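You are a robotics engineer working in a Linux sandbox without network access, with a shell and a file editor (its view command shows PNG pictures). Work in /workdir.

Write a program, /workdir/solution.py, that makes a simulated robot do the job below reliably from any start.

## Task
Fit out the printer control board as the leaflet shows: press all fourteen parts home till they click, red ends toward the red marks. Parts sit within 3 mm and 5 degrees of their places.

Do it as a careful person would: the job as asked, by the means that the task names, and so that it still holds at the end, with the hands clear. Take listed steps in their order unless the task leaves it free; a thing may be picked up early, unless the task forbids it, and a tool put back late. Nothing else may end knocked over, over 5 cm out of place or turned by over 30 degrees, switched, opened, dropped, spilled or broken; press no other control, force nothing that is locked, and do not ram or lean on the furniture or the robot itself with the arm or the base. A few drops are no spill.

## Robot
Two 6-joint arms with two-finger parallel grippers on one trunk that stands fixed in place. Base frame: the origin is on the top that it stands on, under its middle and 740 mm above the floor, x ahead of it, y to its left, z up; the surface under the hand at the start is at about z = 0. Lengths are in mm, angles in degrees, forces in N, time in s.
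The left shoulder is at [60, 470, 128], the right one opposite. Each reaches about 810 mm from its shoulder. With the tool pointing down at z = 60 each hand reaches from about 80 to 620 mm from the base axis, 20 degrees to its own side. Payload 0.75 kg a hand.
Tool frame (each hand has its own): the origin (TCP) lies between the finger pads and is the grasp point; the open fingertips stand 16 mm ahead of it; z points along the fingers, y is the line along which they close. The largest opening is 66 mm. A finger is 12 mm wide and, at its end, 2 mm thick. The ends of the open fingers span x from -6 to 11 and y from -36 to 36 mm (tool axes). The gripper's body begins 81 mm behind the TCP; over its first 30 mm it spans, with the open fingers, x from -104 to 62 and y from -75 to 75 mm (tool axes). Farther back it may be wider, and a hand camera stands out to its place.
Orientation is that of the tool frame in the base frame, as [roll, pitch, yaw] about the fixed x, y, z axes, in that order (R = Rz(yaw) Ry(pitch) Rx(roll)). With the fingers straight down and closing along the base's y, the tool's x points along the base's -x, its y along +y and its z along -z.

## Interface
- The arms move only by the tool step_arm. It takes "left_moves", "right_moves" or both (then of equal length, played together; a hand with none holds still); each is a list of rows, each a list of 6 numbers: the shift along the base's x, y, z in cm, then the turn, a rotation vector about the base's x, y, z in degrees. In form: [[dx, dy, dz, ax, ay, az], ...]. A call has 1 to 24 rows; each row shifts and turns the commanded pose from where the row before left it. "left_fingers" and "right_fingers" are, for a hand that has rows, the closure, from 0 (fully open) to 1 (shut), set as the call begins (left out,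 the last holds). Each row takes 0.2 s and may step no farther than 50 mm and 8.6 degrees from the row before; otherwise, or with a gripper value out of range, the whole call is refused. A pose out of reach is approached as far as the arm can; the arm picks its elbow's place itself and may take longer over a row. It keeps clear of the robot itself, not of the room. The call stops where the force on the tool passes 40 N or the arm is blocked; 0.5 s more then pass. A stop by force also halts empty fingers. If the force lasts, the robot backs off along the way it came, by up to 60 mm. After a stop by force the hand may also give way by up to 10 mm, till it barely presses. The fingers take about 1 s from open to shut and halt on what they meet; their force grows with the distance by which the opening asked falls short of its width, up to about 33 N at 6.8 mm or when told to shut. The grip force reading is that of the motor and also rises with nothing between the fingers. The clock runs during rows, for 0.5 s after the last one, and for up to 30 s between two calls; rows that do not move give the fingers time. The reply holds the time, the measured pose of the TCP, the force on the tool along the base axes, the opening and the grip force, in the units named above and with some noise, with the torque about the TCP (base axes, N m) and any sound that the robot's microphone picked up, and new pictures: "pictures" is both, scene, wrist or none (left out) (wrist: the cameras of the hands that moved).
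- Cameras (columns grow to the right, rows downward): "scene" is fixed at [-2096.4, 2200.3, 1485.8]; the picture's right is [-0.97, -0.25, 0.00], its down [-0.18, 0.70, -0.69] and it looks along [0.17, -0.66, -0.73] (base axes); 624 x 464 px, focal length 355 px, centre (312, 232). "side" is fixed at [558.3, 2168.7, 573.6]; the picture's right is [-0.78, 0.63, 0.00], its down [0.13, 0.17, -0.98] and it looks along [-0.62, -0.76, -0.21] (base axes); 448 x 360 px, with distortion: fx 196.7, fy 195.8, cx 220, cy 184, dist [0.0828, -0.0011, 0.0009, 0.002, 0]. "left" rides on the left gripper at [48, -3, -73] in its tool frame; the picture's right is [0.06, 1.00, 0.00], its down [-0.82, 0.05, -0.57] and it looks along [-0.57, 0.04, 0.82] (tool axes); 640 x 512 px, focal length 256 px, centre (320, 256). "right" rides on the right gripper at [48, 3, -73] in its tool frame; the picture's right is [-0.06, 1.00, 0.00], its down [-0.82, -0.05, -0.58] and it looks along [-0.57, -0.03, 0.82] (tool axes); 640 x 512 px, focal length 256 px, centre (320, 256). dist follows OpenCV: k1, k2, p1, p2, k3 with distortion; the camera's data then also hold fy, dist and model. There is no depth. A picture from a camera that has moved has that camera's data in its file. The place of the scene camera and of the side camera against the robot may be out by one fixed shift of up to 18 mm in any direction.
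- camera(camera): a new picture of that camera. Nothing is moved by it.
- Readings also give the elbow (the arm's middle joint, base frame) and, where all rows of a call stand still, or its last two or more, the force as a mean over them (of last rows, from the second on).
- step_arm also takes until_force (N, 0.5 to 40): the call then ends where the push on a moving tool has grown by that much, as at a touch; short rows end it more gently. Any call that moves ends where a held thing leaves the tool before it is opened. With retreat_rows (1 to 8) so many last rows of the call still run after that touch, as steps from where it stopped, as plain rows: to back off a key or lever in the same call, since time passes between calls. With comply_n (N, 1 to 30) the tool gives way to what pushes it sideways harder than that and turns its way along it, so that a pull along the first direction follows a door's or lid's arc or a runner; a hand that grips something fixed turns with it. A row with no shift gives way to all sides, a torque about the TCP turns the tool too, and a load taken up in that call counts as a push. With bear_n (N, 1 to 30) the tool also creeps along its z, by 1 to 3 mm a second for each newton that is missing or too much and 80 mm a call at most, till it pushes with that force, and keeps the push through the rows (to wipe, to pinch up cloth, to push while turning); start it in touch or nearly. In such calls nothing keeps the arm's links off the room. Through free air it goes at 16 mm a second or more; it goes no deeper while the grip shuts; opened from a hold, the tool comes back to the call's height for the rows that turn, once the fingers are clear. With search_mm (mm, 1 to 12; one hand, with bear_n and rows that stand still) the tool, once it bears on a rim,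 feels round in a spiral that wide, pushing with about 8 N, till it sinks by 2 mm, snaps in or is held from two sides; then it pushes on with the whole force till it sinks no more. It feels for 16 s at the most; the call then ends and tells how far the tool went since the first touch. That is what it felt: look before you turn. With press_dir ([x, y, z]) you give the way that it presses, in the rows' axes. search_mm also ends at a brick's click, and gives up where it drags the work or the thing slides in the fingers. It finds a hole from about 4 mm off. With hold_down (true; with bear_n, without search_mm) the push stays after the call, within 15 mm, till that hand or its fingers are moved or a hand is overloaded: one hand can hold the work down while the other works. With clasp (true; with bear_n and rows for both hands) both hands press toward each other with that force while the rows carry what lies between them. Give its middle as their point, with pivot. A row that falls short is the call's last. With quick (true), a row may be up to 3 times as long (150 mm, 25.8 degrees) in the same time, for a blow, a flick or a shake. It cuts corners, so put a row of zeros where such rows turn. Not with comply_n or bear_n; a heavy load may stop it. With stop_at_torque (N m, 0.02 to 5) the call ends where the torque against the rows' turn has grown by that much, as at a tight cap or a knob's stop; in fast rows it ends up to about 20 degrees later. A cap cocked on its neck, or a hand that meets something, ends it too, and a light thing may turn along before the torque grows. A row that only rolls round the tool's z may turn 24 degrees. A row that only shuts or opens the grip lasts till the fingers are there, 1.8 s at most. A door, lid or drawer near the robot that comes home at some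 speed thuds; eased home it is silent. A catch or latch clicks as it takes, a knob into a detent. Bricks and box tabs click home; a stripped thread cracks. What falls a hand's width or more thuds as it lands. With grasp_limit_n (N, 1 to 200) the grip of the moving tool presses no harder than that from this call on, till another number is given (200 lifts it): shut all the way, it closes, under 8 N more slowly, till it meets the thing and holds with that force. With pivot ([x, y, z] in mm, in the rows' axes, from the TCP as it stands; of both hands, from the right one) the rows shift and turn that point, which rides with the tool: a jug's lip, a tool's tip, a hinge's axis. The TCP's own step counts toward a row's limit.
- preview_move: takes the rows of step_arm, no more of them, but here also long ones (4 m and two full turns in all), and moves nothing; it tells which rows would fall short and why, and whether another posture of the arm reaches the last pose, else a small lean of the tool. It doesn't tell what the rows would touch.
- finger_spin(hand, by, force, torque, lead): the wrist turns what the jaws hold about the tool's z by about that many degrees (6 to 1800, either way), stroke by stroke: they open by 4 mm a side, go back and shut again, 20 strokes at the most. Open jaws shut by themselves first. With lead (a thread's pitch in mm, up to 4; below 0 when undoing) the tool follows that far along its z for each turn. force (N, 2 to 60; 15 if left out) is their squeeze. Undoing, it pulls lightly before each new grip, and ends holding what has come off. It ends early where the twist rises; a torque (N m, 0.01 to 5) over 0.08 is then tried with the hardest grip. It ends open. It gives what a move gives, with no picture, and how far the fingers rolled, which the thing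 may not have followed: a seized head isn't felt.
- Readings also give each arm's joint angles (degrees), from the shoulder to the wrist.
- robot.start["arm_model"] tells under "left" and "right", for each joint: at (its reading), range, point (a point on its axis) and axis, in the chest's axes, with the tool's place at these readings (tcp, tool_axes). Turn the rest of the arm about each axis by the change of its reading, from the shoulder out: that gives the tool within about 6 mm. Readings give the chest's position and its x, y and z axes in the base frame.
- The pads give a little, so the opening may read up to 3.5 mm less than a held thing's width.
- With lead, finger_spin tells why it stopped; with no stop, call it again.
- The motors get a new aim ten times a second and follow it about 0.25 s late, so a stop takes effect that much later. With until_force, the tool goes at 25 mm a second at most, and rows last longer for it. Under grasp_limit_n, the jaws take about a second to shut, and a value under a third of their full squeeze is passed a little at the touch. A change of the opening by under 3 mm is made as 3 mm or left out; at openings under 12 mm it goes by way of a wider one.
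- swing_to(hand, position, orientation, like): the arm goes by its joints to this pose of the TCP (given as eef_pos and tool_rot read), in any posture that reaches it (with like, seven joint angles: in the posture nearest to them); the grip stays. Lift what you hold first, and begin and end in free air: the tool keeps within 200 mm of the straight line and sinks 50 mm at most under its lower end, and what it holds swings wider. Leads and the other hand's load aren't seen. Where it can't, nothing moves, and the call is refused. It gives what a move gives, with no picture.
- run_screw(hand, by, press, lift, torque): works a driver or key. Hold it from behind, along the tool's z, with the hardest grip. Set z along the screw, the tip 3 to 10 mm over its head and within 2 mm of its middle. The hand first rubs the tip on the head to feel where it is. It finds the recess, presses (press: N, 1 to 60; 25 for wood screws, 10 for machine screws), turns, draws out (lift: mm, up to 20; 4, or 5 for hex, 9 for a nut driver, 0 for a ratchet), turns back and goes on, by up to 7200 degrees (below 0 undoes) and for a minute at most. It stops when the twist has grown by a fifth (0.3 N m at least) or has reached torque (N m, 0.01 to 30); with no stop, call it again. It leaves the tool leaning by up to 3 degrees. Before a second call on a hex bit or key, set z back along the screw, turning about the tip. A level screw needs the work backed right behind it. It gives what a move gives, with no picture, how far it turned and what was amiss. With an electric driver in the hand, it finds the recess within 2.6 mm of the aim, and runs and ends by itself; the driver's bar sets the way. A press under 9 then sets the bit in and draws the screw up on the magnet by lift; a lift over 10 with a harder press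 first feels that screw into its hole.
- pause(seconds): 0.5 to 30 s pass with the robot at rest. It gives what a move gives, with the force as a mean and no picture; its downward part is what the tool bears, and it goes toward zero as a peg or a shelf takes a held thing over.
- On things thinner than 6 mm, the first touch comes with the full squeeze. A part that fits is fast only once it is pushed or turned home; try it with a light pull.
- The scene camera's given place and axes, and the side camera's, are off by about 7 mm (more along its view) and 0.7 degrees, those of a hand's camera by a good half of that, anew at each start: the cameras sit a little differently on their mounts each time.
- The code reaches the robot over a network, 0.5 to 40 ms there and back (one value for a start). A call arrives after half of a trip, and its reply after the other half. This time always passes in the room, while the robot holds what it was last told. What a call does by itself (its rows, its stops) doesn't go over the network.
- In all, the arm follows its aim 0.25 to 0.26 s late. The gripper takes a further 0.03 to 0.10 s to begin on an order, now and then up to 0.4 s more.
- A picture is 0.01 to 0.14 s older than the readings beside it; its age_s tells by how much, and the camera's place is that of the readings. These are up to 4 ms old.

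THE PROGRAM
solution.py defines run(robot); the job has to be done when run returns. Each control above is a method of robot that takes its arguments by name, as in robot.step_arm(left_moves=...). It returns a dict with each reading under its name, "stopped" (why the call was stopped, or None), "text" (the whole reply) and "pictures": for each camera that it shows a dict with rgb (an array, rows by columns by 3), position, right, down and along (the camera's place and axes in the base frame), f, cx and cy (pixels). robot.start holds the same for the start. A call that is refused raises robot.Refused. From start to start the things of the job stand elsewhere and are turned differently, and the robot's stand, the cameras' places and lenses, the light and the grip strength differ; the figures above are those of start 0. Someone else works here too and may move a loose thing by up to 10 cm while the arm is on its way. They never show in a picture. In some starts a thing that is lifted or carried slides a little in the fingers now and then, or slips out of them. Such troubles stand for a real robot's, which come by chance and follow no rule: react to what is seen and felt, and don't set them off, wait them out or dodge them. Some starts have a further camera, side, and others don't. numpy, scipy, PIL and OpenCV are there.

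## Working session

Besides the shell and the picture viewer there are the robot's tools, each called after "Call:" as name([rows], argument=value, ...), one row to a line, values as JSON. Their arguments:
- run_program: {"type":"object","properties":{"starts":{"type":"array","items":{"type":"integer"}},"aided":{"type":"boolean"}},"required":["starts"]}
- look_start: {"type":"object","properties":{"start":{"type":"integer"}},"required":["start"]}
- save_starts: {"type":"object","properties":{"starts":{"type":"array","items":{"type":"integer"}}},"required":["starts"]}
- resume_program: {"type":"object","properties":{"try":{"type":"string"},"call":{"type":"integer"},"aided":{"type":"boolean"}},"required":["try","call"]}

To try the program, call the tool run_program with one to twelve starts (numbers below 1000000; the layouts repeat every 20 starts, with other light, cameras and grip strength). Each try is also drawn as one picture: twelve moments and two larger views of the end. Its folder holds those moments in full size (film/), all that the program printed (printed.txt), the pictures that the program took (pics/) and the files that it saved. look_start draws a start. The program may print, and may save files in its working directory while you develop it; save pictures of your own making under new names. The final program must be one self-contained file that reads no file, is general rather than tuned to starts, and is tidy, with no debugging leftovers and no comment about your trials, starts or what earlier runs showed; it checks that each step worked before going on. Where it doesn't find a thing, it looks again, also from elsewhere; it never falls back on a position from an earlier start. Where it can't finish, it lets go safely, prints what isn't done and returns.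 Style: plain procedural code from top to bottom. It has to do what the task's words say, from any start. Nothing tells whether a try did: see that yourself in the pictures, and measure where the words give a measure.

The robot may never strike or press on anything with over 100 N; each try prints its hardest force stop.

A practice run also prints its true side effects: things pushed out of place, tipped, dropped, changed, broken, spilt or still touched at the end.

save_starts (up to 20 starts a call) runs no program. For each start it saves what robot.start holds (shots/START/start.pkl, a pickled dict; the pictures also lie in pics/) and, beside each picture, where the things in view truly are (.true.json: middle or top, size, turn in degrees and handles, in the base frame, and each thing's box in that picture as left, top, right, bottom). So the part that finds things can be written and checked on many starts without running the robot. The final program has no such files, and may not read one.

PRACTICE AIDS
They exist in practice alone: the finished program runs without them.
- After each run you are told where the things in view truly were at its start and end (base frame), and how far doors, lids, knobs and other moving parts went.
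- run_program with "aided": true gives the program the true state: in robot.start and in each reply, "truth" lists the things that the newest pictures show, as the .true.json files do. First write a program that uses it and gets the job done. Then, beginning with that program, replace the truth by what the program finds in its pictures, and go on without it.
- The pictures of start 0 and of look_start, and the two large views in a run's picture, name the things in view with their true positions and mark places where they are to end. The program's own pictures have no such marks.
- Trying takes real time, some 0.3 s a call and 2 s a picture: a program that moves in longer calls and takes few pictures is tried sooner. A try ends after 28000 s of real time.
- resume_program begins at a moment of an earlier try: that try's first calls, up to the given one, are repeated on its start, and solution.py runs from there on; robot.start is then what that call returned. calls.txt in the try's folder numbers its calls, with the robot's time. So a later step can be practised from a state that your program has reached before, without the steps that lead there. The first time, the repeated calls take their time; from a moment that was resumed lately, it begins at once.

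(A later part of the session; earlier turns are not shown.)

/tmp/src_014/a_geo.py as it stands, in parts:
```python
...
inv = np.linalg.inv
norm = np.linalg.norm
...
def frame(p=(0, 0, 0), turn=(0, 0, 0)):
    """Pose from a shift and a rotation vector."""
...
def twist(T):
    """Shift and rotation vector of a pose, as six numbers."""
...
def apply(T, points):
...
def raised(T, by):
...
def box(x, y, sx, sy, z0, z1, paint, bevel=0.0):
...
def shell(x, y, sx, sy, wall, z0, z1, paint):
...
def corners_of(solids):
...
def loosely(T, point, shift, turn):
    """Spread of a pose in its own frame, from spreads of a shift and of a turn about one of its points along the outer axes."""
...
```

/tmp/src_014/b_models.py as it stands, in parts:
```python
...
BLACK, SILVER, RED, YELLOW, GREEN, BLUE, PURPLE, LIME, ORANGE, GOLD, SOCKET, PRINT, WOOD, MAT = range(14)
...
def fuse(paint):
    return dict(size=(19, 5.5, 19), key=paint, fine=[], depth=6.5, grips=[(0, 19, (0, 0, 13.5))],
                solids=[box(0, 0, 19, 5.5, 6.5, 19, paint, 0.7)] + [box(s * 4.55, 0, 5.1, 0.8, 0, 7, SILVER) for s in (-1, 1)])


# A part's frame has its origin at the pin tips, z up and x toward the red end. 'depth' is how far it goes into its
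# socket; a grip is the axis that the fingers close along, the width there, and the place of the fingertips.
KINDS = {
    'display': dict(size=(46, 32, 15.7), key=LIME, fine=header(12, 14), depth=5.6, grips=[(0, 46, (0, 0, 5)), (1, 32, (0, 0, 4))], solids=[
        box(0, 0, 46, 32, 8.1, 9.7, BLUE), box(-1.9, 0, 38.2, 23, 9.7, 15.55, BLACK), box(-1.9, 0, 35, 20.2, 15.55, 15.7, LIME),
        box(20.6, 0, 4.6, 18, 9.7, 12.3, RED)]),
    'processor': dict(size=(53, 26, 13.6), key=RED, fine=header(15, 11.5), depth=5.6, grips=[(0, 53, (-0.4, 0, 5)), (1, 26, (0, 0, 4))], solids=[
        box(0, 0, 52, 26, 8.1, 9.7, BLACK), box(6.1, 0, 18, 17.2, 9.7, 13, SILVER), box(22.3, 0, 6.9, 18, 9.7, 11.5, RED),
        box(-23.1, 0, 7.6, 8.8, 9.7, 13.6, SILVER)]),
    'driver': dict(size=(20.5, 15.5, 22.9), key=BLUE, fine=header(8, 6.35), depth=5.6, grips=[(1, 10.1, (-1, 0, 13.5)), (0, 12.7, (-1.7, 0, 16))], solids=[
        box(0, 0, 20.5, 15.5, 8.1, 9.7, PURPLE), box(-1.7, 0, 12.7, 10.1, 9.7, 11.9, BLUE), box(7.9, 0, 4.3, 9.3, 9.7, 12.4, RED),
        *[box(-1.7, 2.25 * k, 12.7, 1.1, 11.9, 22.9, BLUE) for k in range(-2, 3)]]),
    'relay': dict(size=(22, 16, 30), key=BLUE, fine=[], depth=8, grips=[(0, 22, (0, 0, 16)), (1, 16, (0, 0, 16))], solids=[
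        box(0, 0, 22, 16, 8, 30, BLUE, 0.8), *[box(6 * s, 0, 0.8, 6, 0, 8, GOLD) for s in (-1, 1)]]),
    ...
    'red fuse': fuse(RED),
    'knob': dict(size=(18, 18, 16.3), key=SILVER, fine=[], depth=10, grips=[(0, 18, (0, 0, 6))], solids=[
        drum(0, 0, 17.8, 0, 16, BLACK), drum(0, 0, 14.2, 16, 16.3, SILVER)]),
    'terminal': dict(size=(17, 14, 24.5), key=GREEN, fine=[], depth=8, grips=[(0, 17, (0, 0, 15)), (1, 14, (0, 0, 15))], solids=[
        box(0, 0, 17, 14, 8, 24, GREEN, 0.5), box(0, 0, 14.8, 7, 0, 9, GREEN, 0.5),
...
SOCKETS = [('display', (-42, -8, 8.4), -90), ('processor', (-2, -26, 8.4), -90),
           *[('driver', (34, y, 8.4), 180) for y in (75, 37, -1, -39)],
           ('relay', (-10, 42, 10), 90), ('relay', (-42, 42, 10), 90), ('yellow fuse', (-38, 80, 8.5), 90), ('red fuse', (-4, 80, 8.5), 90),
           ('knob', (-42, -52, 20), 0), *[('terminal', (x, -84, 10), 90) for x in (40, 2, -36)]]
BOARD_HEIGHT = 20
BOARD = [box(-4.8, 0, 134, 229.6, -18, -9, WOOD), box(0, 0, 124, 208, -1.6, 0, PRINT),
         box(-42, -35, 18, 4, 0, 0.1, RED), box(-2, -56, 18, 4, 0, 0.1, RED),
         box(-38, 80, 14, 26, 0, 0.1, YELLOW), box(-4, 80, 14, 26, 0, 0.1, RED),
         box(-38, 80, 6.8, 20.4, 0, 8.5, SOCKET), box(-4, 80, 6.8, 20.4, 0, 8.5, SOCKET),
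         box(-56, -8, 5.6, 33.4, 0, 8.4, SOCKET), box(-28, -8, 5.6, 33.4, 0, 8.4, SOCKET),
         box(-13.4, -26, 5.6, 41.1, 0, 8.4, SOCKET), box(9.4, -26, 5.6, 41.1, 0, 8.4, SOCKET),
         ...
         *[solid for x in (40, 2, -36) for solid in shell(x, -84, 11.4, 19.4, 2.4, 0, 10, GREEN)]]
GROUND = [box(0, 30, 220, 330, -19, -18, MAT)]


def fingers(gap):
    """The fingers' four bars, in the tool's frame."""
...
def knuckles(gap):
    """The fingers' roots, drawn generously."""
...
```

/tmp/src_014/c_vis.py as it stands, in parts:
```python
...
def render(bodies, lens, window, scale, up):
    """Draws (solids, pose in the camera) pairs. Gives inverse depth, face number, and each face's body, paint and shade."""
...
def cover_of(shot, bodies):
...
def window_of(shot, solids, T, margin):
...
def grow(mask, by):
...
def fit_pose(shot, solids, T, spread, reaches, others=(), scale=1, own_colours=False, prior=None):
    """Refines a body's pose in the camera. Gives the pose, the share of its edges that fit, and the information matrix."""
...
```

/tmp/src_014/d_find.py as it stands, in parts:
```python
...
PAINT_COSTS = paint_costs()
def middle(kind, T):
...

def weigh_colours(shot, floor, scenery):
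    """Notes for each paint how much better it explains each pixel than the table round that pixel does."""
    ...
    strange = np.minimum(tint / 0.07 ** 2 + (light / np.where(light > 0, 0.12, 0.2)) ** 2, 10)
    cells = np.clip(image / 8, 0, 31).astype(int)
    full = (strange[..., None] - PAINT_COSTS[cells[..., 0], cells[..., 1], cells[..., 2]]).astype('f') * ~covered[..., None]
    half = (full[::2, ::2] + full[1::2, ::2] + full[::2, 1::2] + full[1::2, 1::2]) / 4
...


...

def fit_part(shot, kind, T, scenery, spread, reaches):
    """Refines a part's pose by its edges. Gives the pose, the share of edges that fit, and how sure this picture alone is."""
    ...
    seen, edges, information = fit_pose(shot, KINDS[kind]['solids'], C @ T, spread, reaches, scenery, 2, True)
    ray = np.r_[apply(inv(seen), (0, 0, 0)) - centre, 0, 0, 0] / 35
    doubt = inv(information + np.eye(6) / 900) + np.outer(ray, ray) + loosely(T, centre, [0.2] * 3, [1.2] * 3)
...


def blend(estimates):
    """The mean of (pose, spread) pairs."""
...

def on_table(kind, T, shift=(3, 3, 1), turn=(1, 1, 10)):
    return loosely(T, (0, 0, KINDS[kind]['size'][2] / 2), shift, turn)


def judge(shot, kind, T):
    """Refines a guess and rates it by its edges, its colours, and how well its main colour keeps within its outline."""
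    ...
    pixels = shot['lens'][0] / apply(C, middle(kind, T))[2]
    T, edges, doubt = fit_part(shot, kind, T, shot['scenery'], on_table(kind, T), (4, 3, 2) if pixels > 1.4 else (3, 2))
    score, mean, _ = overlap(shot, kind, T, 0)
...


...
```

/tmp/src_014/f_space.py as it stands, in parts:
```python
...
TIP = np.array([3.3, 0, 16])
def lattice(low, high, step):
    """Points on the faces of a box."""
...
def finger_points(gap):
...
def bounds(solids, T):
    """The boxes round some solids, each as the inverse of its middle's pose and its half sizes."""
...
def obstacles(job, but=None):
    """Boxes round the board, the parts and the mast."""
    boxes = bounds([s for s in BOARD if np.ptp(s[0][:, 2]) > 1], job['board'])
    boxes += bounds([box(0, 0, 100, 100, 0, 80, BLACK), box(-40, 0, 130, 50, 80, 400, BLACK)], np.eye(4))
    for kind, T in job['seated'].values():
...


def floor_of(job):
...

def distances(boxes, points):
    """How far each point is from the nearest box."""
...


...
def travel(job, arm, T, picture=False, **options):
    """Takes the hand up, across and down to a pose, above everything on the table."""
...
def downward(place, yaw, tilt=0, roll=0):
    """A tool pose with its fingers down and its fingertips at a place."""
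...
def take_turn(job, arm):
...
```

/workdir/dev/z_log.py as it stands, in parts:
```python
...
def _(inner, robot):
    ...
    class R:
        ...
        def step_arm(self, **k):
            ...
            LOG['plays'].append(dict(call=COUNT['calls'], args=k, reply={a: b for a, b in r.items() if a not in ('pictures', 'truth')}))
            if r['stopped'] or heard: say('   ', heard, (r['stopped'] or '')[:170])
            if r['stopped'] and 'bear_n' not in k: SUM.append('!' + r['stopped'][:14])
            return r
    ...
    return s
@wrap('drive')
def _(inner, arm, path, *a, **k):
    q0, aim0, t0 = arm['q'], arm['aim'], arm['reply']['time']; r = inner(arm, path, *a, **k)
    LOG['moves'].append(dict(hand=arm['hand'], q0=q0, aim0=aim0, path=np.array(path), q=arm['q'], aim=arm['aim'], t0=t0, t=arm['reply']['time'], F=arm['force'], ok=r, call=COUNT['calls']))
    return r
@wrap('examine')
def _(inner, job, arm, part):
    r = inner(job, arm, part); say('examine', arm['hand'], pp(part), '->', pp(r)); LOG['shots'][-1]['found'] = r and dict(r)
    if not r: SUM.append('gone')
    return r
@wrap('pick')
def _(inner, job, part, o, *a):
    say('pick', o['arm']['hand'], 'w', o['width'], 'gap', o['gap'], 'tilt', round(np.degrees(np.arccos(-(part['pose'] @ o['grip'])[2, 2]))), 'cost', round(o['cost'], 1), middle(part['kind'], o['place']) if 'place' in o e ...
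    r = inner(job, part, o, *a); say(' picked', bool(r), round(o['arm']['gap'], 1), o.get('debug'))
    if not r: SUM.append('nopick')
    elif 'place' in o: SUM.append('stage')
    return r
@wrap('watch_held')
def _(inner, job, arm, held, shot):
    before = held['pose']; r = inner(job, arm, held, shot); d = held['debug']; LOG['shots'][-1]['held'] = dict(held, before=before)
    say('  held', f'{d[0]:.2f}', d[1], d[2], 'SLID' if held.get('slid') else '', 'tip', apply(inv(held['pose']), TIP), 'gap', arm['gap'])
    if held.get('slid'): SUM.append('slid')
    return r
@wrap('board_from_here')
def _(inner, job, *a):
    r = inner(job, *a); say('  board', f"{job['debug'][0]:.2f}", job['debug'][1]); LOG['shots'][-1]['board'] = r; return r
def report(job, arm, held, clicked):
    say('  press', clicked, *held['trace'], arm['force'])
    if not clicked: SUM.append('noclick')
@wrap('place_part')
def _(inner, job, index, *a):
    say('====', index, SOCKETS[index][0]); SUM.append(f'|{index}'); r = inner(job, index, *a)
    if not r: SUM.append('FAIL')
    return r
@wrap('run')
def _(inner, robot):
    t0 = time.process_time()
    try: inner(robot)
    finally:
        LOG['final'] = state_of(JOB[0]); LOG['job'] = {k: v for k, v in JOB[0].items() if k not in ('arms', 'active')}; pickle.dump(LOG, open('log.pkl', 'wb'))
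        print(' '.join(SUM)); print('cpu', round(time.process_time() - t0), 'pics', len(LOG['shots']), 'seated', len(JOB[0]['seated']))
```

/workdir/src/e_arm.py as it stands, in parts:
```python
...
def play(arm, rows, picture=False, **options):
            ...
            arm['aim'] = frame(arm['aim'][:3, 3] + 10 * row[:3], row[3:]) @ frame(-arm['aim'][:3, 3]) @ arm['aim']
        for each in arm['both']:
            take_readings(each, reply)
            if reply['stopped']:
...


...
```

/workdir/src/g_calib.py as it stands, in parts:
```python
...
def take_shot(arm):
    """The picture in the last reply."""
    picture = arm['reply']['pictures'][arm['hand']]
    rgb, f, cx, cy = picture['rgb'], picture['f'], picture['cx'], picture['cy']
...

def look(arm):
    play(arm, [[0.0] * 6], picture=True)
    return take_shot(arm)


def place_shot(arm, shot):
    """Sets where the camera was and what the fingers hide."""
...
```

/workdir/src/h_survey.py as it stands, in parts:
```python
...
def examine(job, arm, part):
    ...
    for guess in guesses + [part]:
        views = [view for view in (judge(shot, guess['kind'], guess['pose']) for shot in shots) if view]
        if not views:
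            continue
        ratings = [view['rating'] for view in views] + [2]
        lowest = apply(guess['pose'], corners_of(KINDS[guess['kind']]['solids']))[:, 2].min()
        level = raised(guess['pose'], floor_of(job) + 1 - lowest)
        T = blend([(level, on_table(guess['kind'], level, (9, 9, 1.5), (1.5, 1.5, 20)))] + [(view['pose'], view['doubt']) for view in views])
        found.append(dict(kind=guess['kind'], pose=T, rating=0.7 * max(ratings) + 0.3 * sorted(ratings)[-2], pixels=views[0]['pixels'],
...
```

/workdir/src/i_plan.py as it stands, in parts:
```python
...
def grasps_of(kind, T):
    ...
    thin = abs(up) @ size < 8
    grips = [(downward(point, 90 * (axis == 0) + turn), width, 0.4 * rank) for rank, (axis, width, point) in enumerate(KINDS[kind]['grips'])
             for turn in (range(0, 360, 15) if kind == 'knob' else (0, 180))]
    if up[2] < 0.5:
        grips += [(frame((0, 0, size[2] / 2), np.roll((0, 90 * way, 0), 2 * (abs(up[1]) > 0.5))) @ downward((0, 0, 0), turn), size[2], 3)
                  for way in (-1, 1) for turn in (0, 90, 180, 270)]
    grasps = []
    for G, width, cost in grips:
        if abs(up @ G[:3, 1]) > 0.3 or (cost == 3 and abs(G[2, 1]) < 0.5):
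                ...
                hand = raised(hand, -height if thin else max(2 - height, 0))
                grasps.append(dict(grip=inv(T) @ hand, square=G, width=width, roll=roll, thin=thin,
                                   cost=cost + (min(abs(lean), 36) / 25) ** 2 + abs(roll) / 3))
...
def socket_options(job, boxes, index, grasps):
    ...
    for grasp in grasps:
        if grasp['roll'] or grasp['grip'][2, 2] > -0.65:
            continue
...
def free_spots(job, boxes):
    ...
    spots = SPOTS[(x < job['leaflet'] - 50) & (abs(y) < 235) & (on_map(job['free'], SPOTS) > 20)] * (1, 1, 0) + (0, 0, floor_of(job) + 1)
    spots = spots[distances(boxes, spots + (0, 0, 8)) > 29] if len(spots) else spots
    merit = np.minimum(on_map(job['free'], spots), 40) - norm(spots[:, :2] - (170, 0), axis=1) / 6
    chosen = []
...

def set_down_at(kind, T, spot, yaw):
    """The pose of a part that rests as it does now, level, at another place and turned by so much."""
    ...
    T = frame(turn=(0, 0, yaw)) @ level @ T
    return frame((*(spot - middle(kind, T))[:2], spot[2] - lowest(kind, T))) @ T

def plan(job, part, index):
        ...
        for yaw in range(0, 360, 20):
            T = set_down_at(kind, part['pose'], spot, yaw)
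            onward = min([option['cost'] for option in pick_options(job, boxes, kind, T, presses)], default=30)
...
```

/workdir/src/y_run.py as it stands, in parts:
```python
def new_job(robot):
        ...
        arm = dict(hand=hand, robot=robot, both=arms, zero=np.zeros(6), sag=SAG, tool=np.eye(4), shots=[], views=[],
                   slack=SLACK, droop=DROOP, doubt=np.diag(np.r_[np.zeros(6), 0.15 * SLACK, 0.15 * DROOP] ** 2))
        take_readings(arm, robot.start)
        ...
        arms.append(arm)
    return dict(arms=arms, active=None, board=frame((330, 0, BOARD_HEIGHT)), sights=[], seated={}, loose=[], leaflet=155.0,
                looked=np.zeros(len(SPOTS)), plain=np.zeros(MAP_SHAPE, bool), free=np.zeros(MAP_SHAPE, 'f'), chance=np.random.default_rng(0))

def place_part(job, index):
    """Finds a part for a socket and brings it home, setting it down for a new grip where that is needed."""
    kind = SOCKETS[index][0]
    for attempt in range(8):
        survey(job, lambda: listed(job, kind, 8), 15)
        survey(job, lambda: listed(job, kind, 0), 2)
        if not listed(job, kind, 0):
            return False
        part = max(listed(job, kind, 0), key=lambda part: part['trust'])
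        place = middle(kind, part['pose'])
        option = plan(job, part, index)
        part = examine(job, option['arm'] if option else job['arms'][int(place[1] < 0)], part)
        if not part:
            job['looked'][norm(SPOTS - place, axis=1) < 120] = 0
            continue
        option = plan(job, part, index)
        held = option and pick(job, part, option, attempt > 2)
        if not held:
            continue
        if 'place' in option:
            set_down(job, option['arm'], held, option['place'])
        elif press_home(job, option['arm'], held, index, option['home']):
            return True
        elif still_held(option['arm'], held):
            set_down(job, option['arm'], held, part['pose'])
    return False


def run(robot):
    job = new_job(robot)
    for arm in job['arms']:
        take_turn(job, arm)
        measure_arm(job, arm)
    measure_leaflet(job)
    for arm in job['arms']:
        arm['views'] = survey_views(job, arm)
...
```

```bash
cd /workdir; python3 - <<'E'
def sub(p,*pairs):
    s=open(p).read()
    for a,b in pairs:
        assert s.count(a)==1,(p,a,s.count(a)); s=s.replace(a,b)
    open(p,'w').write(s)
sub('src/b_models.py',
("grips=[(0, 46, (0, 0, 5)), (1, 32, (0, 0, 4))]","grips=[(0, 46, (0, 0, 3.5), True), (1, 32, (0, 0, 3), False)]"),
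("grips=[(0, 53, (-0.4, 0, 5)), (1, 26, (0, 0, 4))]","grips=[(0, 52, (0, 0, 3.5), True), (1, 26, (0, 0, 3), False)]"),
("grips=[(1, 10.1, (-1, 0, 13.5)), (0, 12.7, (-1.7, 0, 16))]","grips=[(1, 10.1, (-1, 0, 14), True), (0, 12.7, (-1.7, 0, 16), True)]"),
("grips=[(0, 22, (0, 0, 16)), (1, 16, (0, 0, 16))]","grips=[(0, 22, (0, 0, 16), True), (1, 16, (0, 0, 16), True)]"),
("grips=[(0, 19, (0, 0, 13.5))]","grips=[(0, 19, (0, 0, 13.5), True)]"),
("grips=[(0, 18, (0, 0, 6))]","grips=[(0, 18, (0, 0, 5), True)]"),
("grips=[(0, 17, (0, 0, 15)), (1, 14, (0, 0, 15))]","grips=[(0, 17, (0, 0, 14), True), (1, 14, (0, 0, 14), True)]"),
("""socket; a grip is the axis that the fingers close along, the width there, and the place of the fingertips.""",
"""socket; a grip is the axis that the fingers close along, the width there, the place of the fingertips, and whether
# the part can be pressed home in it."""),
("""GROUND = [box(0, 30, 220, 330, -19, -18, MAT)]
""","""
# The rest of the work place, in the same frame: the mats, the rack's plate and holders, and the scrap tray.
MATS = [box(-10, 10, 300, 500, -20, -18, MAT), box(-10, 480, 300, 420, -20, -18, MAT)]
PLATE = box(-5, -175, 250, 44, -20, -15, SOCKET)
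FIXTURES = ([box(x, -175, width, 21, -15, -6, SOCKET) for x, width in ((94, 13), (42, 13), (-9, 13), (-65, 8), (-110, 8))]
            + shell(5, 336, 87, 112, 5, -18, 4, RED))
GROUND = [box(0, 30, 220, 330, -19, -18, MAT)]
"""))
sub('src/f_space.py',
('''    """Boxes round the board, the parts and the mast."""
    boxes = bounds([s for s in BOARD if np.ptp(s[0][:, 2]) > 1], job['board'])
''','''    """Boxes round the board, the fixtures, the mast and the parts."""
    boxes = bounds([s for s in BOARD if np.ptp(s[0][:, 2]) > 1] + FIXTURES, job['board']) + bounds([PLATE], raised(job['board'], -2.6))
'''),
('''def distances(boxes''','''def ground_under(job, points):
    """The height of the level surface under each point."""
    places, heights = apply(inv(job['board']), points)[:, :2], np.full(len(points), -BOARD_HEIGHT * 1.0)
    for corners, _, _ in MATS + [PLATE] + BOARD[:2]:
        heights[((places > corners[:, :2].min(0)) & (places < corners[:, :2].max(0))).all(1)] = corners[:, 2].max()
    return job['board'][2, 3] + heights


def grounded(job, kind, T):
    """The part's pose at the height where it touches the surface under it, and how far it may lean there."""
    corners = apply(T, corners_of(KINDS[kind]['solids']))
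    ground = ground_under(job, corners)
    if np.ptp(ground) > 4:
        ground = np.full(len(corners), np.median(ground))
    return raised(T, -(corners[:, 2] - ground).min() - np.ptp(ground) / 3), 1 + 2.5 * np.ptp(ground)


def distances(boxes'''))
sub('src/d_find.py',
('''def fit_part(shot, kind, T, scenery, spread, reaches):''','''def fit_part(shot, kind, T, scenery, spread, reaches, by_size=0.03):'''),
('''- centre, 0, 0, 0] / 35''','''- centre, 0, 0, 0] * by_size'''),
('''def judge(shot, kind, T):''','''def judge(shot, kind, T, lean=1):'''),
('''shot['scenery'], on_table(kind, T), (4''','''shot['scenery'], on_table(kind, T, (3, 3, 1), (lean, lean, 10)), (4'''),
('''def on_table(kind, T, shift=(3, 3, 1), turn=(1, 1, 10)):''','''def on_table(kind, T, shift, turn):'''),
('''def weigh_colours(''','''def costs_of(image):
    cells = np.clip(image / 8, 0, 31).astype(int)
    return PAINT_COSTS[cells[..., 0], cells[..., 1], cells[..., 2]]


def weigh_colours('''),
('''    cells = np.clip(image / 8, 0, 31).astype(int)
    full = (strange[..., None] - PAINT_COSTS[cells[..., 0], cells[..., 1], cells[..., 2]])''','''    full = (strange[..., None] - costs_of(image))'''))
sub('src/g_calib.py',
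('''    """The picture in the last reply."""
    picture''','''    """The picture in the last reply, or else a new one."""
    if arm['hand'] not in (arm['reply'].get('pictures') or {}):
        play(arm, REST * 2, picture=True)
    picture'''),
('''def look(arm):
    play(arm, [[0.0] * 6], picture=True)
    return take_shot(arm)


''',''))
sub('src/h_survey.py',
('''        views = [view for view in (judge(shot, guess['kind'], guess['pose']) for shot in shots) if view]
''','''        level, lean = grounded(job, guess['kind'], guess['pose'])
        views = [view for view in (judge(shot, guess['kind'], guess['pose'], lean) for shot in shots) if view]
'''),
('''        lowest = apply(guess['pose'], corners_of(KINDS[guess['kind']]['solids']))[:, 2].min()
        level = raised(guess['pose'], floor_of(job) + 1 - lowest)
        T = blend([(level, on_table(guess['kind'], level, (9, 9, 1.5), (1.5, 1.5, 20)))]''','''        T = blend([(level, on_table(guess['kind'], level, (9, 9, 1.1), (lean + 0.5, lean + 0.5, 20)))]'''))
sub('src/i_plan.py',
('''    grips = [(downward(point, 90 * (axis == 0) + turn), width, 0.4 * rank) for rank, (axis, width, point) in enumerate(KINDS[kind]['grips'])
''','''    grips = [(downward(point, 90 * (axis == 0) + turn), width, 0.4 * rank, firm) for rank, (axis, width, point, firm) in enumerate(KINDS[kind]['grips'])
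'''),
('''size[2], 3)
''','''size[2], 3, False)
'''),
('''for G, width, cost in grips''','''for G, width, cost, firm in grips'''),
('''width=width, roll=roll, thin=thin,''','''width=width, firm=firm and not roll, thin=thin,'''),
('''if grasp['roll'] or grasp''','''if not grasp['firm'] or grasp'''),
('''def set_down_at(kind, T, spot, yaw):''','''def set_down_at(job, kind, T, spot, yaw):'''),
('''    return frame((*(spot - middle(kind, T))[:2], spot[2] - lowest(kind, T))) @ T''','''    return grounded(job, kind, frame(spot - middle(kind, T)) @ T)[0]'''),
('''T = set_down_at(kind''','''T = set_down_at(job, kind'''),
('''    spots = spots[distances(boxes, spots + (0, 0, 8)) > 29] if len(spots) else spots
''','''    spots = np.array([spot for spot in spots if distances(boxes, spot[None] + (0, 0, 8))[0] > 29
                      and np.ptp(ground_under(job, spot + lattice((-18, -18, 0), (18, 18, 0), 18))) == 0]).reshape(-1, 3)
'''))
sub('src/e_arm.py',
('''        for each in arm['both']:
            take_readings''','''        arm['clicks'] += 'heard' in reply['text'] and 'snap' in reply['text']
        for each in arm['both']:
            take_readings'''))
E
cat > src/j_hand.py <<'E'


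# Taking, carrying and setting down.

def opening(arm, gap):
    return {arm['hand'] + '_fingers': float(np.clip(1 - gap / 66, 0, 1))}


def shift_by(arm, T, step=4, **options):
    return drive(arm, line(arm, true_pose(arm), T, step), **options)


def in_fingers(held, shift, turn):
    """Spread of a held part's pose, which can slide and turn between the pads."""
    return loosely(held['pose'], apply(inv(held['pose']), TIP), (shift, 0.15, shift), (0.8, turn, 0.8))


def colour_fit(shot, kind, T, scenery):
    """How well the colours inside the drawn part suit it, less how much its main colour shows just outside."""
    solids, C = KINDS[kind]['solids'], inv(shot['pose']) @ T
    window = u0, v0, u1, v1 = window_of(shot, solids, C, 6)
    if min(u1 - u0, v1 - v0) < 12:
        return 0.0
    near, face, owners, paints, shades = render([(solids, C)] + scenery, shot['lens'], window, 1, shot['up'])
    own = (owners[face] == 0) & ~shot['hidden'][v0:v1, u0:u1]
    suits = 1 - costs_of(shot['rgb'][v0:v1, u0:u1]) / 8
    ring = grow(own, 4) & ~grow(own, 1) & (face == 0)
    return (np.take_along_axis(suits, paints[face][..., None].clip(max=GOLD), 2)[own].sum() / (own.sum() + 1)
            - 0.4 * suits[..., KINDS[kind]['key']][ring].sum() / (ring.sum() + 1))


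def watch_held(arm, held, shot):
    """Follows the held part's pose in the hand. Tells whether it is seen there."""
    kind, tool, first = held['kind'], true_pose(arm, shot['q']), 'bias' not in held
    scenery = [(fingers(shot['gap'] + 0.8), inv(arm['mount']))]
    bare = dict(shot, hidden=grow(cover_of(shot, [(knuckles(shot['gap']), inv(arm['mount']))]), 3))
    if kind == 'relay':
        bare['rgb'] = cv2.morphologyEx(shot['rgb'], cv2.MORPH_OPEN, np.ones((5, 5)))

    def tried(guess, spread, reaches):
        T, edges, doubt = fit_part(bare, kind, tool @ guess, scenery, spread, reaches, 0.03 if first else 0.012)
        change = twist(frame(-TIP) @ inv(tool) @ T @ inv(held['pose']) @ frame(TIP))
        match = edges + colour_fit(bare, kind, T, scenery)
        return match - 0.012 * norm(change[:3]) - 0.004 * abs(change[4]), match, inv(tool) @ T, doubt

    fits = [tried(held['pose'], in_fingers(held, 2, 4), (5, 3, 2))]
    if fits[0][1] < held.get('match', 1.1) - 0.1:
        guesses = [frame(TIP + np.array([0.84, 0, 0.54]) * shift, (0, turn, 0)) @ frame(-TIP) @ held['pose']
                   for shift in range(-10, 11, 2) for turn in range(-45, 46, 9)]
        guesses.sort(key=lambda guess: -colour_fit(bare, kind, tool @ guess, scenery))
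        fits += [tried(guess, in_fingers(held, 4, 8), (5, 3, 2, 2)) for guess in guesses[:16]]
    _, match, seen, doubt = max(fits, key=lambda fit: fit[0])
    if match < 0.6:
        return False
    seen = frame(-held.get('bias', np.zeros(3))) @ seen
    change, kept = twist(inv(held['pose']) @ seen), in_fingers(held, 1 if first else 0.4, 2.5 if first else 1)
    slid = change @ inv(kept + doubt) @ change > 12
    held.update(pose=blend([(held['pose'], in_fingers(held, 4, 12) if slid else kept), (seen, doubt)]), match=min(match, held.get('match', 2) + 0.1))
    if first:
        ray = middle(kind, seen) - arm['mount'][:3, 3]
        held['bias'] = ray * (ray @ (middle(kind, seen) - middle(kind, held['pose']))) / (ray @ ray)
    return True


def let_go(arm, gap):
    play(arm, REST * 2, **opening(arm, gap))
    shift_by(arm, raised(true_pose(arm), 28), 6, picture=True, rest=3)


def pick(job, part, option, trusting):
    """Takes a part up. Gives what is held, or None."""
    arm, kind, T = option['arm'], part['kind'], part['pose']
    take_turn(job, arm)
    top = apply(T, corners_of(KINDS[kind]['solids']))[:, 2].max()
    above = top + 9 - apply(T @ option['grip'], finger_points(option['gap']))[:, 2].min()
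    if not travel(job, arm, raised(T @ option['grip'], above), picture=True, **opening(arm, option['gap'])):
        return None
    shot, lean = take_shot(arm), grounded(job, kind, T)[1]
    view = judge(weigh_colours(shot, floor_of(job), [(board_solids(job), inv(shot['pose']) @ job['board'])]), kind, T, lean)
    if view and view['rating'] > 4.5:
        T = blend([(T, on_table(kind, T, (1, 1, 0.6), (1, 1, 2))), (view['pose'], view['doubt'])])
    elif not trusting:
        return None
    goal = T @ option['grip']
    hover = raised(goal, 2.5 * option['thin'])
    if (settle(arm, raised(goal, above), (1.5, 4), 3) and shift_by(arm, hover) and settle(arm, hover, (1.1, 1.2), 3, TIP)
            and (not option['thin'] or shift_by(arm, raised(goal, -2), 1.5, free=False))):
        play(arm, REST * 2, picture=True, **opening(arm, 0))
        pose, G = inv(true_pose(arm)) @ T, option['square']
        at = apply(pose @ G, TIP)
        square = Rotation.align_vectors([(0, 1, 0)], [(pose @ G)[:3, 1]])[0].as_rotvec(degrees=True)
        held = dict(kind=kind, width=option['width'], pose=frame(at * (1, 0, 1), square) @ frame(-at) @ pose)
        if -3.6 < arm['gap'] - option['width'] < 0.6 and (watch_held(arm, held, take_shot(arm)) or trusting):
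            forget(job, part)
            return held
    let_go(arm, option['gap'])
    return None


def holding(arm):
    return arm['gap'] > 2.5


def carry(job, arm, held, place):
    """Takes the held part to a pose and looks at it there. Gives the picture, or None where the grip is no longer sound."""
    for _ in range(3):
        arrived = travel(job, arm, place @ inv(held['pose']), picture=True)
        if abs(arm['gap'] - held['width']) > 4.5:
            return None
        if arrived:
            shot = take_shot(arm)
            watch_held(arm, held, shot)
            return shot
    return None


def note_loss(job, arm, held):
    """Lists a part that has left the hand at the place under the hand."""
    T = grounded(job, held['kind'], set_down_at(job, held['kind'], np.eye(4), middle(held['kind'], true_pose(arm) @ held['pose']), 0))[0]
    job['loose'].append(dict(kind=held['kind'], pose=T, trust=20))
    job['dropped'].add(held['kind'])


def set_down(job, arm, held, place):
    """Sets the held part down on the table in this pose and lists it there."""
    carry(job, arm, held, raised(place, 20))
    if holding(arm):
        goal = place @ inv(held['pose'])
        if shift_by(arm, raised(goal, 3)) and settle(arm, raised(goal, 3), (2, 1.5), 2):
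            shift_by(arm, raised(goal, -2), 1.5, free=False)
    if not holding(arm):
        return note_loss(job, arm, held)
    let_go(arm, held['width'] + 9)
    job['loose'].append(dict(kind=held['kind'], pose=place, trust=20))


# Pressing parts home.

def board_from_here(job, shot, others):
    """The board's pose as this picture shows it."""
    seen, edges, _ = fit_pose(shot, board_solids(job), inv(shot['pose']) @ job['board'], [1.5, 1.5, 1.5, 0.4, 0.4, 0.4], (6, 4, 3, 2), others)
    return shot['pose'] @ seen if edges > 0.25 else job['board']


def height_in_socket(job, shot, kind, home):
    """How far above its home a picture shows a part standing in its socket; None where it shows none."""
    board = board_from_here(job, shot, [])
    scenery = [(board_solids(job), inv(shot['pose']) @ board)]
    fits = []
    for height in np.arange(0, KINDS[kind]['depth'] + 1, 2.5):
        T = raised(board @ home, height)
        T, edges, _ = fit_part(shot, kind, T, scenery, loosely(T, (0, 0, 0), (0.3, 0.3, 1.5), (1.5, 1.5, 1)), (3, 2, 2))
        fits.append((edges + colour_fit(shot, kind, T, scenery), (inv(board @ home) @ T)[2, 3]))
    match, height = max(fits)
    return height if match > 0.7 else None


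def press_from_above(job, arm, kind, home):
    """Presses on top of a part that stands in its socket, with shut fingers."""
    boxes, top = obstacles(job), apply(job['board'] @ home, (0, 0, KINDS[kind]['size'][2]))
    poses = [downward(top, yaw, tilt) for yaw in range(0, 360, 30) for tilt in (0, -10, 10)]
    T = min(poses, key=lambda T: (effort(job, arm, boxes, T, [0]) or [30])[0] + 100 * (1 + T[2, 2]))
    over = raised(T, KINDS[kind]['depth'] + 4)
    if travel(job, arm, raised(over, 10), **opening(arm, 0)) and shift_by(arm, over) and settle(arm, over, (0.7, 2), 4, TIP):
        shift_by(arm, T, 1.5, free=False)
        play(arm, REST * 8, bear_n=28, press_dir=[0, 0, -1])
        for _ in range(8):
            if true_pose(arm)[2, 3] < over[2, 3]:
                play(arm, [[0, 0, 0.5, 0, 0, 0]] * 3)
        arm['doubt'][:3, :3] += 20 ** 2 * np.eye(3)
    shift_by(arm, raised(over, 30), picture=True, rest=3, **opening(arm, 40))


def press_home(job, arm, held, index, home):
    """Brings the held part over its socket and presses it in. Tells whether it was left standing in the socket."""
    kind, depth, clicks = held['kind'], KINDS[held['kind']]['depth'], arm['clicks']
    for attempt in range(3):
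        shot = carry(job, arm, held, raised(job['board'] @ home, depth + 9))
        if not shot:
            return False
        place = board_from_here(job, shot, [(KINDS[kind]['solids'], inv(arm['mount']) @ held['pose'])]) @ home
        goal = place @ inv(held['pose'])
        if not effort(job, arm, obstacles(job), goal, [held['width'] + 2]):
            return False
        if (shift_by(arm, raised(goal, depth + 3), 2) and settle(arm, raised(goal, depth + 3), (0.5, 1.5), 5, held['pose'][:3, 3])
                and shift_by(arm, raised(goal, depth - 2.5), 1.5, free=False)):
            play(arm, REST * 2, bear_n=24, press_dir=[0, 0, -1], search_mm=3 + attempt)
        if arm['clicks'] == clicks and attempt and holding(arm):
            watch_held(arm, held, take_shot(arm))
        off = twist(inv(place) @ true_pose(arm) @ held['pose'])
        sunk = off[2] < depth - 2.5 and norm(off[:2]) < 2.5 and norm(off[3:]) < 7
        if arm['clicks'] > clicks or not holding(arm) or (attempt and sunk):
            let_go(arm, held['width'] + 6)
            return True
    return False


def make_sure(job, arm, kind, home, clicks):
    """Looks at a part in its socket and presses on it till it has clicked or is seen to be down. Tells whether it is home."""
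    for attempt in range(3):
        height = height_in_socket(job, take_shot(arm), kind, home)
        if arm['clicks'] > clicks or (attempt and height is not None and height < 1):
            return True
        if height is None:
            break
        press_from_above(job, arm, kind, home)
    return arm['clicks'] > clicks
E
python3 - <<'E'
p='/workdir/src/y_run.py'; s=open(p).read()
a=s.index('def place_part'); b=s.index('def run(')
s=s[:a]+'''def place_part(job, index):
    """Finds a part for a socket and brings it home, setting it down for a new grip where that is needed."""
    kind = SOCKETS[index][0]
    for attempt in range(10):
        survey(job, lambda: listed(job, kind, 8), 15)
        survey(job, lambda: listed(job, kind, 0), 2)
        if not listed(job, kind, 0):
            return False
        part = max(listed(job, kind, 0), key=lambda part: part['trust'])
        place = middle(kind, part['pose'])
        option = plan(job, part, index)
        part = examine(job, option['arm'] if option else job['arms'][int(place[1] < 0)], part)
        if not part:
            job['looked'][norm(SPOTS - place, axis=1) < 120] = 0
            continue
        option = plan(job, part, index)
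        held = option and pick(job, part, option, attempt > 2)
        if not held:
            continue
        arm, clicks = option['arm'], option['arm']['clicks']
        if 'place' in option:
            set_down(job, arm, held, option['place'])
        elif press_home(job, arm, held, index, option['home']):
            if make_sure(job, arm, kind, option['home'], clicks):
                job['seated'][index] = kind, option['home']
                return True
            note_loss(job, arm, held)
        elif holding(arm):
            set_down(job, arm, held, part['pose'])
        else:
            note_loss(job, arm, held)
    return False


'''+s[b:]
s=s.replace("slack=SLACK,","clicks=0, slack=SLACK,").replace("loose=[], leaflet","loose=[], dropped=set(), leaflet")
open(p,'w').write(s)
E
cat > dev/t_h3.py <<'E'
from lib import *
# in-hand tracker under made-up slides
rng=np.random.default_rng(1); out=[]
for name in sys.argv[1:]:
  L=runlog(name); ref=None
  for n,s in enumerate(L['shots']):
    if 'held' not in s: continue
    arm,shot=logged(L,n,False); h=s['held']
    if name=='014' and n in (36,37,38,76,77,78,79,92): continue
    first=L['shots'][n-1].get('held') is None or 'bias' not in h and name!='014'
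    if first: held=dict(kind=h['kind'],width=h['width'],pose=h['before'])
    t=time.time(); before=dict(held); ok=watch_held(arm,held,shot); t=time.time()-t
    rel=lambda a,b:twist(frame(-TIP)@a@inv(b)@frame(TIP))[[0,2,4]]
    line_=f"{n} {h['kind'][:6]:6} {'F' if first else ' '} {ok} m{held.get('match',0):.2f} {rel(held['pose'],before['pose'])} {t:.1f}s"
    if not first:
        for k in range(3):
            d=frame(TIP+rng.uniform(-5,5,3)*(1,0,1),(0,rng.uniform(-25,25)*(k>0),0))@frame(-TIP)
            g=dict(before,pose=d@before['pose']); ok=watch_held(arm,g,shot)
            e=(g['pose']@inv(held['pose'])); pins=(inv(held['pose'])@g['pose'])[:3,3]
            line_+=f" | {'' if ok else 'LOST'}{norm(pins[:2]):.1f},{pins[2]:.1f},{rel(g['pose'],held['pose'])[2]:.0f}"
    print(line_,flush=True)
E
./py dev/t_h3.py 014
```

```text
29 displa F True m1.10 [0.24 0.14 0.42] 0.1s
30 displa   True m1.16 [-0.13 -0.05 -0.31] 0.1s | 0.0,0.1,-0 | 0.4,-0.4,-1 | 0.2,-0.3,-0
34 proces F True m1.28 [-0.44 -0.26  0.45] 0.0s
35 proces   True m1.38 [-0.01  0.06 -0.1 ] 0.0s | 0.3,-0.4,-0 | 0.2,-0.4,-0 | 0.1,-0.3,0
42 proces F True m1.29 [-0.23 -0.08  0.39] 0.0s
43 proces   True m1.39 [ 0.12  0.03 -0.07] 0.0s | 0.2,0.3,-0 | 0.4,-0.4,-1 | 0.1,0.2,0
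50 driver F True m1.18 [0.42 0.13 1.2 ] 0.0s
51 driver   True m1.05 [-0.22 -0.16  0.27] 0.7s | 0.1,0.1,1 | 2.8,1.4,-10 | 2.3,-0.0,10
55 driver F True m0.99 [0.34 0.07 0.63] 0.7s
56 driver   True m0.80 [ 0.21  0.12 -0.51] 0.7s | 0.8,-1.4,1 | 1.3,0.8,-7 | 0.4,-1.3,2
60 driver F True m0.92 [-0.65 -0.42  0.46] 0.7s
61 driver   True m0.77 [ 0.07  0.09 -0.19] 0.7s | 1.3,-1.8,0 | 0.1,1.6,-5 | 2.3,3.6,-1
65 driver F True m1.09 [-0.27 -0.54  1.84] 0.0s
66 driver   True m1.02 [ 0.06 -0.06  0.15] 0.0s | 2.7,-1.3,-3 | 0.2,-2.8,11 | 2.8,-1.5,-3
70 relay  F True m1.17 [-0.08 -0.19 -0.81] 0.0s
71 relay    True m1.09 [-0.06  0.13  1.42] 0.0s | 0.2,-1.8,2 | 0.3,-1.8,2 | 0.1,-1.5,2
75 relay  F True m0.81 [ 0.3   0.16 -0.62] 0.7s
83 relay  F True m0.85 [ 0.09 -0.   -0.24] 0.7s
84 relay    True m0.95 [-0.04  0.04  1.  ] 0.0s | 0.1,-0.7,2 | 3.0,-3.2,6 | 1.8,-0.5,-17
91 yellow F True m1.39 [-0.82 -0.34  0.94] 0.0s
100 yellow F True m1.44 [-5.45 -0.7  -0.9 ] 0.6s
101 yellow   True m0.96 [0.14 0.2  0.39] 0.6s | 0.1,-0.0,1 | 1.8,0.7,-0 | 2.0,0.8,-2
105 yellow F True m0.85 [0.17 0.13 0.89] 0.4s
106 yellow   True m0.95 [ 0.23  0.09 -0.67] 0.0s | 0.1,-1.5,-2 | 1.6,-2.7,-7 | 2.9,-1.2,7
110 red fu F True m1.58 [-0.17 -0.06  0.27] 0.0s
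111 red fu   True m1.45 [ 0.   -0.02 -0.02] 0.5s | 0.3,0.2,0 | 0.1,0.0,-0 | 0.2,0.1,-0
115 red fu F True m0.81 [-0.62 -0.3   0.22] 0.4s
116 red fu   True m0.91 [ 0.03  0.03 -0.53] 0.0s | 0.6,1.7,0 | 0.3,-3.9,-3 | 2.8,0.1,9
120 knob   F True m1.43 [-0.32 -0.1  -0.33] 0.0s
121 knob     True m1.44 [ 0.    0.02 -0.04] 0.0s | 0.1,-0.0,-0 | 0.2,-0.3,-0 | 0.1,0.1,0
125 termin F True m0.98 [-0.03  0.13  0.75] 0.8s
126 termin   True m1.08 [ 0.04 -0.08  0.09] 0.0s | 3.4,-2.0,-5 | 0.8,1.3,0 | 3.7,-2.3,-6
130 termin F True m0.96 [-0.17  0.07  0.49] 0.8s
131 termin   True m1.04 [ 0.   -0.08 -0.12] 0.0s | 1.5,3.0,-0 | 3.8,-2.2,-6 | 0.1,0.4,-0
135 termin F True m1.02 [ 0.04 -0.04 -0.21] 0.0s
136 termin   True m1.01 [0.05 0.07 0.16] 0.0s | 0.1,-0.1,0 | 0.0,-0.1,0 | 0.2,-0.9,1
```

```bash
cd /workdir; python3 - <<'E'
p='dev/z_log.py'; s=open(p).read()
a=s.index("@wrap('drive')"); b=s.index("@wrap('place_part')")
s=s[:a]+'''@wrap('drive')
def _(inner, arm, path, *a, **k):
    q0, t0 = arm['q'], arm['reply']['time']; r = inner(arm, path, *a, **k)
    LOG['moves'].append(dict(hand=arm['hand'], q0=q0, path=np.array(path), q=arm['q'], aim=arm['aim'], t0=t0, t=arm['reply']['time'], F=arm['force'], ok=r, call=COUNT['calls']))
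    return r
@wrap('examine')
def _(inner, job, arm, part, *a):
    r = inner(job, arm, part, *a); say('examine', arm['hand'], pp(part), '->', pp(r)); LOG['shots'][-1]['found'] = r and dict(r)
    if not r: SUM.append('gone')
    return r
@wrap('pick')
def _(inner, job, part, o, *a):
    say('pick', o['arm']['hand'], 'w', o['width'], 'gap', o['gap'], 'tilt', round(np.degrees(np.arccos(-(part['pose'] @ o['grip'])[2, 2]))), 'cost', round(o['cost'], 1), middle(part['kind'], o['place']) if 'place' in o else 'home', 'tip', apply(o['grip'], TIP))
    r = inner(job, part, o, *a)
    if not r: SUM.append('nopick'); say(' NOPICK', [p['reply'][o['arm']['hand'] + '_finger_gap'] for p in LOG['plays'][-4:]])
    elif 'place' in o: SUM.append('stage')
    return r
@wrap('watch_held')
def _(inner, arm, held, shot):
    before = dict(held); r = inner(arm, held, shot); LOG['shots'][-1]['held'] = dict(held, before=before['pose'], was=before)
    d = twist(frame(-TIP) @ held['pose'] @ inv(before['pose']) @ frame(TIP))[[0, 2, 4]]; slid = norm(d[:2]) > 1.8 or abs(d[2]) > 4
    say('  held', r, f"{held.get('match', 0):.2f}", d, 'SLID' if slid else '', 'tip', apply(inv(held['pose']), TIP), 'gap', arm['gap'])
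    if slid or not r: SUM.append('slid' if r else 'unseen')
    HELD[:] = [held]
    return r
HELD = []; PLACE = []
@wrap('board_from_here')
def _(inner, job, *a):
    r = inner(job, *a); LOG['shots'][-1]['board'] = r; PLACE[:] = [r]; return r
@wrap('press_home')
def _(inner, job, arm, held, index, home):
    PRESS[:] = [home]; r = inner(job, arm, held, index, home); PRESS[:] = []; return r
PRESS = []
@wrap('play')
def _(inner, arm, rows, *a, **k):
    off = lambda: twist(inv(PLACE[0] @ PRESS[0]) @ true_pose(arm) @ HELD[0]['pose']) if PRESS else apply(true_pose(arm), TIP)
    if 'bear_n' not in k: return inner(arm, rows, *a, **k)
    before, clicks = off(), arm['clicks']; r = inner(arm, rows, *a, **k)
    say('  press', arm['clicks'] > clicks, before, off(), arm['gap'])
    if arm['clicks'] == clicks: SUM.append('noclick')
    return r
@wrap('height_in_socket')
def _(inner, job, shot, kind, home):
    r = inner(job, shot, kind, home); say('  height', r and round(r, 1)); LOG['shots'][-1]['socket'] = kind, home, r
    if r is None or abs(r) > 1.5: SUM.append(f'h{r and round(r)}')
    return r
@wrap('press_from_above')
def _(inner, *a): SUM.append('TOP'); return inner(*a)
@wrap('note_loss')
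def _(inner, job, *a): SUM.append('LOSS'); inner(job, *a); say('  LOSS', pp(job['loose'][-1]))
'''+s[b:]
s=s.replace("if r['stopped'] or heard: say(","if r['stopped'] and 'it sank' not in r['stopped'] or heard and heard != ['heard: snap']: say(")
s=s.replace("SUM.append('!' + r['stopped'][:14])","SUM.append('!' + r['stopped'].split('): ')[-1][:14])")
open(p,'w').write(s)
E
./mk dev/z_log.py
```

```text
1689 solution.py
```

Call:
run_program(starts=[20,21,22,23], aided=true)

```text
start 20: the program ran to its end; ended at 1840 s after 555 calls; force stops 0; side effects: none; picture: runs/015_start20/film.png
truly, at the start (base frame, mm): stepper driver middle [238.0, 130.0, 14.0], turned -127.0 degrees; stepper driver middle [431.0, 158.0, 14.0], turned -162.0 degrees; stepper driver middle [467.0, -51.0, 14.0], turned -103.0 degrees; stepper driver middle [242.0, 255.0, 14.0], turned 36.0 degrees; red fuse middle [323.0, -194.0, 4.0], turned -13.0 degrees; plug-in relay middle [410.0, 279.0, 17.0], turned -4.0 degrees; plug-in relay middle [443.0, 115.0, 10.0], turned -60.0 degrees; terminal block middle [238.0, -166.0, 11.0], turned -90.0 degrees; terminal block middle [428.0, -181.0, 14.0], turned -18.0 degrees; processor module middle [260.0, -212.0, 8.0], turned -70.0 degrees; display module middle [126.0, -37.0, 8.0], turned -43.0 degrees; scrap tray middle [350.0, 383.0, 13.0], turned -90.0 degrees; leaflet middle [602.0, 40.0, 133.0], turned -90.0 degrees; new gear middle [215.0, 453.0, 9.0], turned -90.0 degrees; worn gear middle [405.0, 538.0, 9.0], turned -90.0 degrees
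truly, at the end (base frame, mm): stepper driver middle [379.0, 85.0, 34.0], turned -90.0 degrees; stepper driver middle [379.0, 47.0, 34.0], turned -88.0 degrees; stepper driver middle [377.0, 66.0, 31.0], turned -2.0 degrees; plug-in relay middle [335.0, 90.0, 37.0], turned -91.0 degrees; terminal block middle [347.0, -36.0, 33.0], turned -90.0 degrees; processor module middle [343.0, 22.0, 29.0], turned -90.0 degrees; display module middle [303.0, 40.0, 30.0], turned -90.0 degrees; menu knob middle [303.0, -4.0, 37.0], turned 54.0 degrees; scrap tray middle [350.0, 383.0, 13.0], turned -90.0 degrees; cooling fan middle [380.0, 688.0, 7.0], turned -90.0 degrees
|0 slid slid |1 |2 |3 slid noclick noclick h2 TOP noclick hNone LOSS gone nopick |4 nopick |5 FAIL |6 stage noclick noclick |7 h2 |8 stage slid slid slid unseen nopick unseen slid noclick noclick unseen noclick slid slid stage slid slid noclick slid noclick slid noclick slid slid h2 |9 stage |10 |11 |12 slid |13
cpu 207 pics 190 seated 13

start 21: the program ran to its end; ended at 1306 s after 422 calls; force stops 0; side effects: none; picture: runs/015_start21/film.png
truly, at the start (base frame, mm): stepper driver middle [451.0, -3.0, 14.0], turned -177.0 degrees; plug-in relay middle [383.0, 254.0, 17.0], turned 38.0 degrees; yellow fuse middle [483.0, -96.0, 5.0], turned 157.0 degrees; plug-in relay middle [294.0, 221.0, 17.0], turned -44.0 degrees; terminal block middle [505.0, 46.0, 9.0], turned -163.0 degrees; terminal block middle [472.0, -55.0, 14.0], turned 60.0 degrees; terminal block middle [282.0, -204.0, 12.0], turned 80.0 degrees; display module middle [243.0, 58.0, 10.0], turned 13.0 degrees; scrap tray middle [350.0, 383.0, 13.0], turned -90.0 degrees; leaflet middle [617.0, 66.0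, 133.0], turned -89.0 degrees; worn gear middle [405.0, 538.0, 9.0], turned -90.0 degrees
truly, at the end (base frame, mm): plug-in relay middle [304.0, 90.0, 37.0], turned 90.0 degrees; terminal block middle [385.0, -37.0, 33.0], turned -90.0 degrees; terminal block middle [347.0, -37.0, 33.0], turned 90.0 degrees; display module middle [303.0, 40.0, 30.0], turned -90.0 degrees; scrap tray middle [350.0, 383.0, 13.0], turned -90.0 degrees; cooling fan middle [380.0, 688.0, 7.0], turned -90.0 degrees
|0 |1 |2 gone |3 |4 |5 nopick nopick nopick nopick stage |6 |7 slid noclick h8 |8 stage h4 |9 stage |10 |11 stage |12 |13
cpu 151 pics 147 seated 14

start 22: the program ran to its end; ended at 1161 s after 374 calls; force stops 1, the hardest at 40 N; side effects: none; picture: runs/015_start22/film.png
truly, at the start (base frame, mm): stepper driver middle [406.0, 214.0, 14.0], turned 176.0 degrees; stepper driver middle [448.0, 201.0, 14.0], turned 53.0 degrees; stepper driver middle [360.0, 195.0, 14.0], turned 15.0 degrees; stepper driver middle [247.0, 192.0, 14.0], turned -36.0 degrees; plug-in relay middle [313.0, 212.0, 17.0], turned 33.0 degrees; yellow fuse middle [398.0, -236.0, 3.0], turned -3.0 degrees; terminal block middle [442.0, 162.0, 14.0], turned -125.0 degrees; display module middle [250.0, -231.0, 8.0], turned -96.0 degrees; leaflet middle [620.0, 73.0, 133.0], turned -89.0 degrees; scrap tray middle [350.0, 383.0, 13.0], turned -90.0 degrees
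truly, at the end (base frame, mm): stepper driver middle [379.0, 9.0, 34.0], turned -90.0 degrees; terminal block middle [347.0, -37.0, 33.0], turned -90.0 degrees; terminal block middle [309.0, -36.0, 33.0], turned 90.0 degrees; terminal block middle [385.0, -36.0, 33.0], turned -90.0 degrees; processor module middle [343.0, 22.0, 28.0], turned -90.0 degrees; scrap tray middle [350.0, 383.0, 13.0], turned -90.0 degrees; cooling fan middle [380.0, 688.0, 7.0], turned -90.0 degrees
|0 |1 |2 |3 |4 |5 noclick noclick h2 |6 |7 h2 |8 stage slid slid |9 stage slid slid |10 |11 noclick noclick TOP |12 |13
cpu 121 pics 133 seated 14

start 23: the program ran to its end; ended at 968 s after 325 calls; force stops 0; side effects: none; picture: runs/015_start23/film.png
truly, at the start (base frame, mm): stepper driver middle [254.0, 295.0, 14.0], turned -138.0 degrees; stepper driver middle [243.0, 187.0, 14.0], turned -61.0 degrees; stepper driver middle [292.0, 237.0, 14.0], turned -138.0 degrees; stepper driver middle [171.0, 54.0, 12.0], turned -38.0 degrees; red fuse middle [477.0, 59.0, 5.0], turned 131.0 degrees; plug-in relay middle [188.0, 119.0, 17.0], turned 89.0 degrees; yellow fuse middle [350.0, -258.0, 3.0], turned 116.0 degrees; plug-in relay middle [169.0, 235.0, 15.0], turned 13.0 degrees; terminal block middle [174.0, -120.0, 12.0], turned 135.0 degrees; terminal block middle [452.0, -32.0, 14.0], turned 103.0 degrees; terminal block middle [492.0, -194.0, 12.0], turned -155.0 degrees; processor module middle [473.0, 231.0, 9.0], turned -70.0 degrees; display module middle [232.0, 43.0, 10.0], turned -148.0 degrees; menu knob middle [481.0, 136.0, 10.0], turned 130.0 degrees; scrap tray middle [350.0, 383.0, 13.0], turned -90.0 degrees; leaflet middle [619.0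, 48.0, 133.0], turned -90.0 degrees
truly, at the end (base frame, mm): stepper driver middle [379.0, 9.0, 34.0], turned -90.0 degrees; stepper driver middle [379.0, 47.0, 34.0], turned -90.0 degrees; stepper driver middle [379.0, 85.0, 34.0], turned -90.0 degrees; stepper driver middle [379.0, 123.0, 34.0], turned -90.0 degrees; plug-in relay middle [335.0, 90.0, 37.0], turned 90.0 degrees; plug-in relay middle [303.0, 90.0, 37.0], turned 90.0 degrees; terminal block middle [309.0, -36.0, 33.0], turned 90.0 degrees; terminal block middle [347.0, -36.0, 33.0], turned 90.0 degrees; terminal block middle [385.0, -36.0, 33.0], turned 90.0 degrees; processor module middle [343.0, 21.0, 29.0], turned -90.0 degrees; display module middle [303.0, 39.0, 29.0], turned -90.0 degrees; menu knob middle [303.0, -4.0, 37.0], turned 102.0 degrees; new gear middle [215.0, 453.0, 9.0], turned -90.0 degrees; scrap tray middle [350.0, 383.0, 13.0], turned -90.0 degrees; worn gear middle [405.0, 538.0, 9.0], turned -90.0 degrees; cooling fan middle [380.0, 688.0, 7.0], turned -90.0 degrees
|0 |1 |2 h2 |3 |4 |5 |6 |7 slid slid h2 |8 stage h2 |9 stage |10 nopick gone |11 |12 |13
cpu 112 pics 126 seated 14
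```

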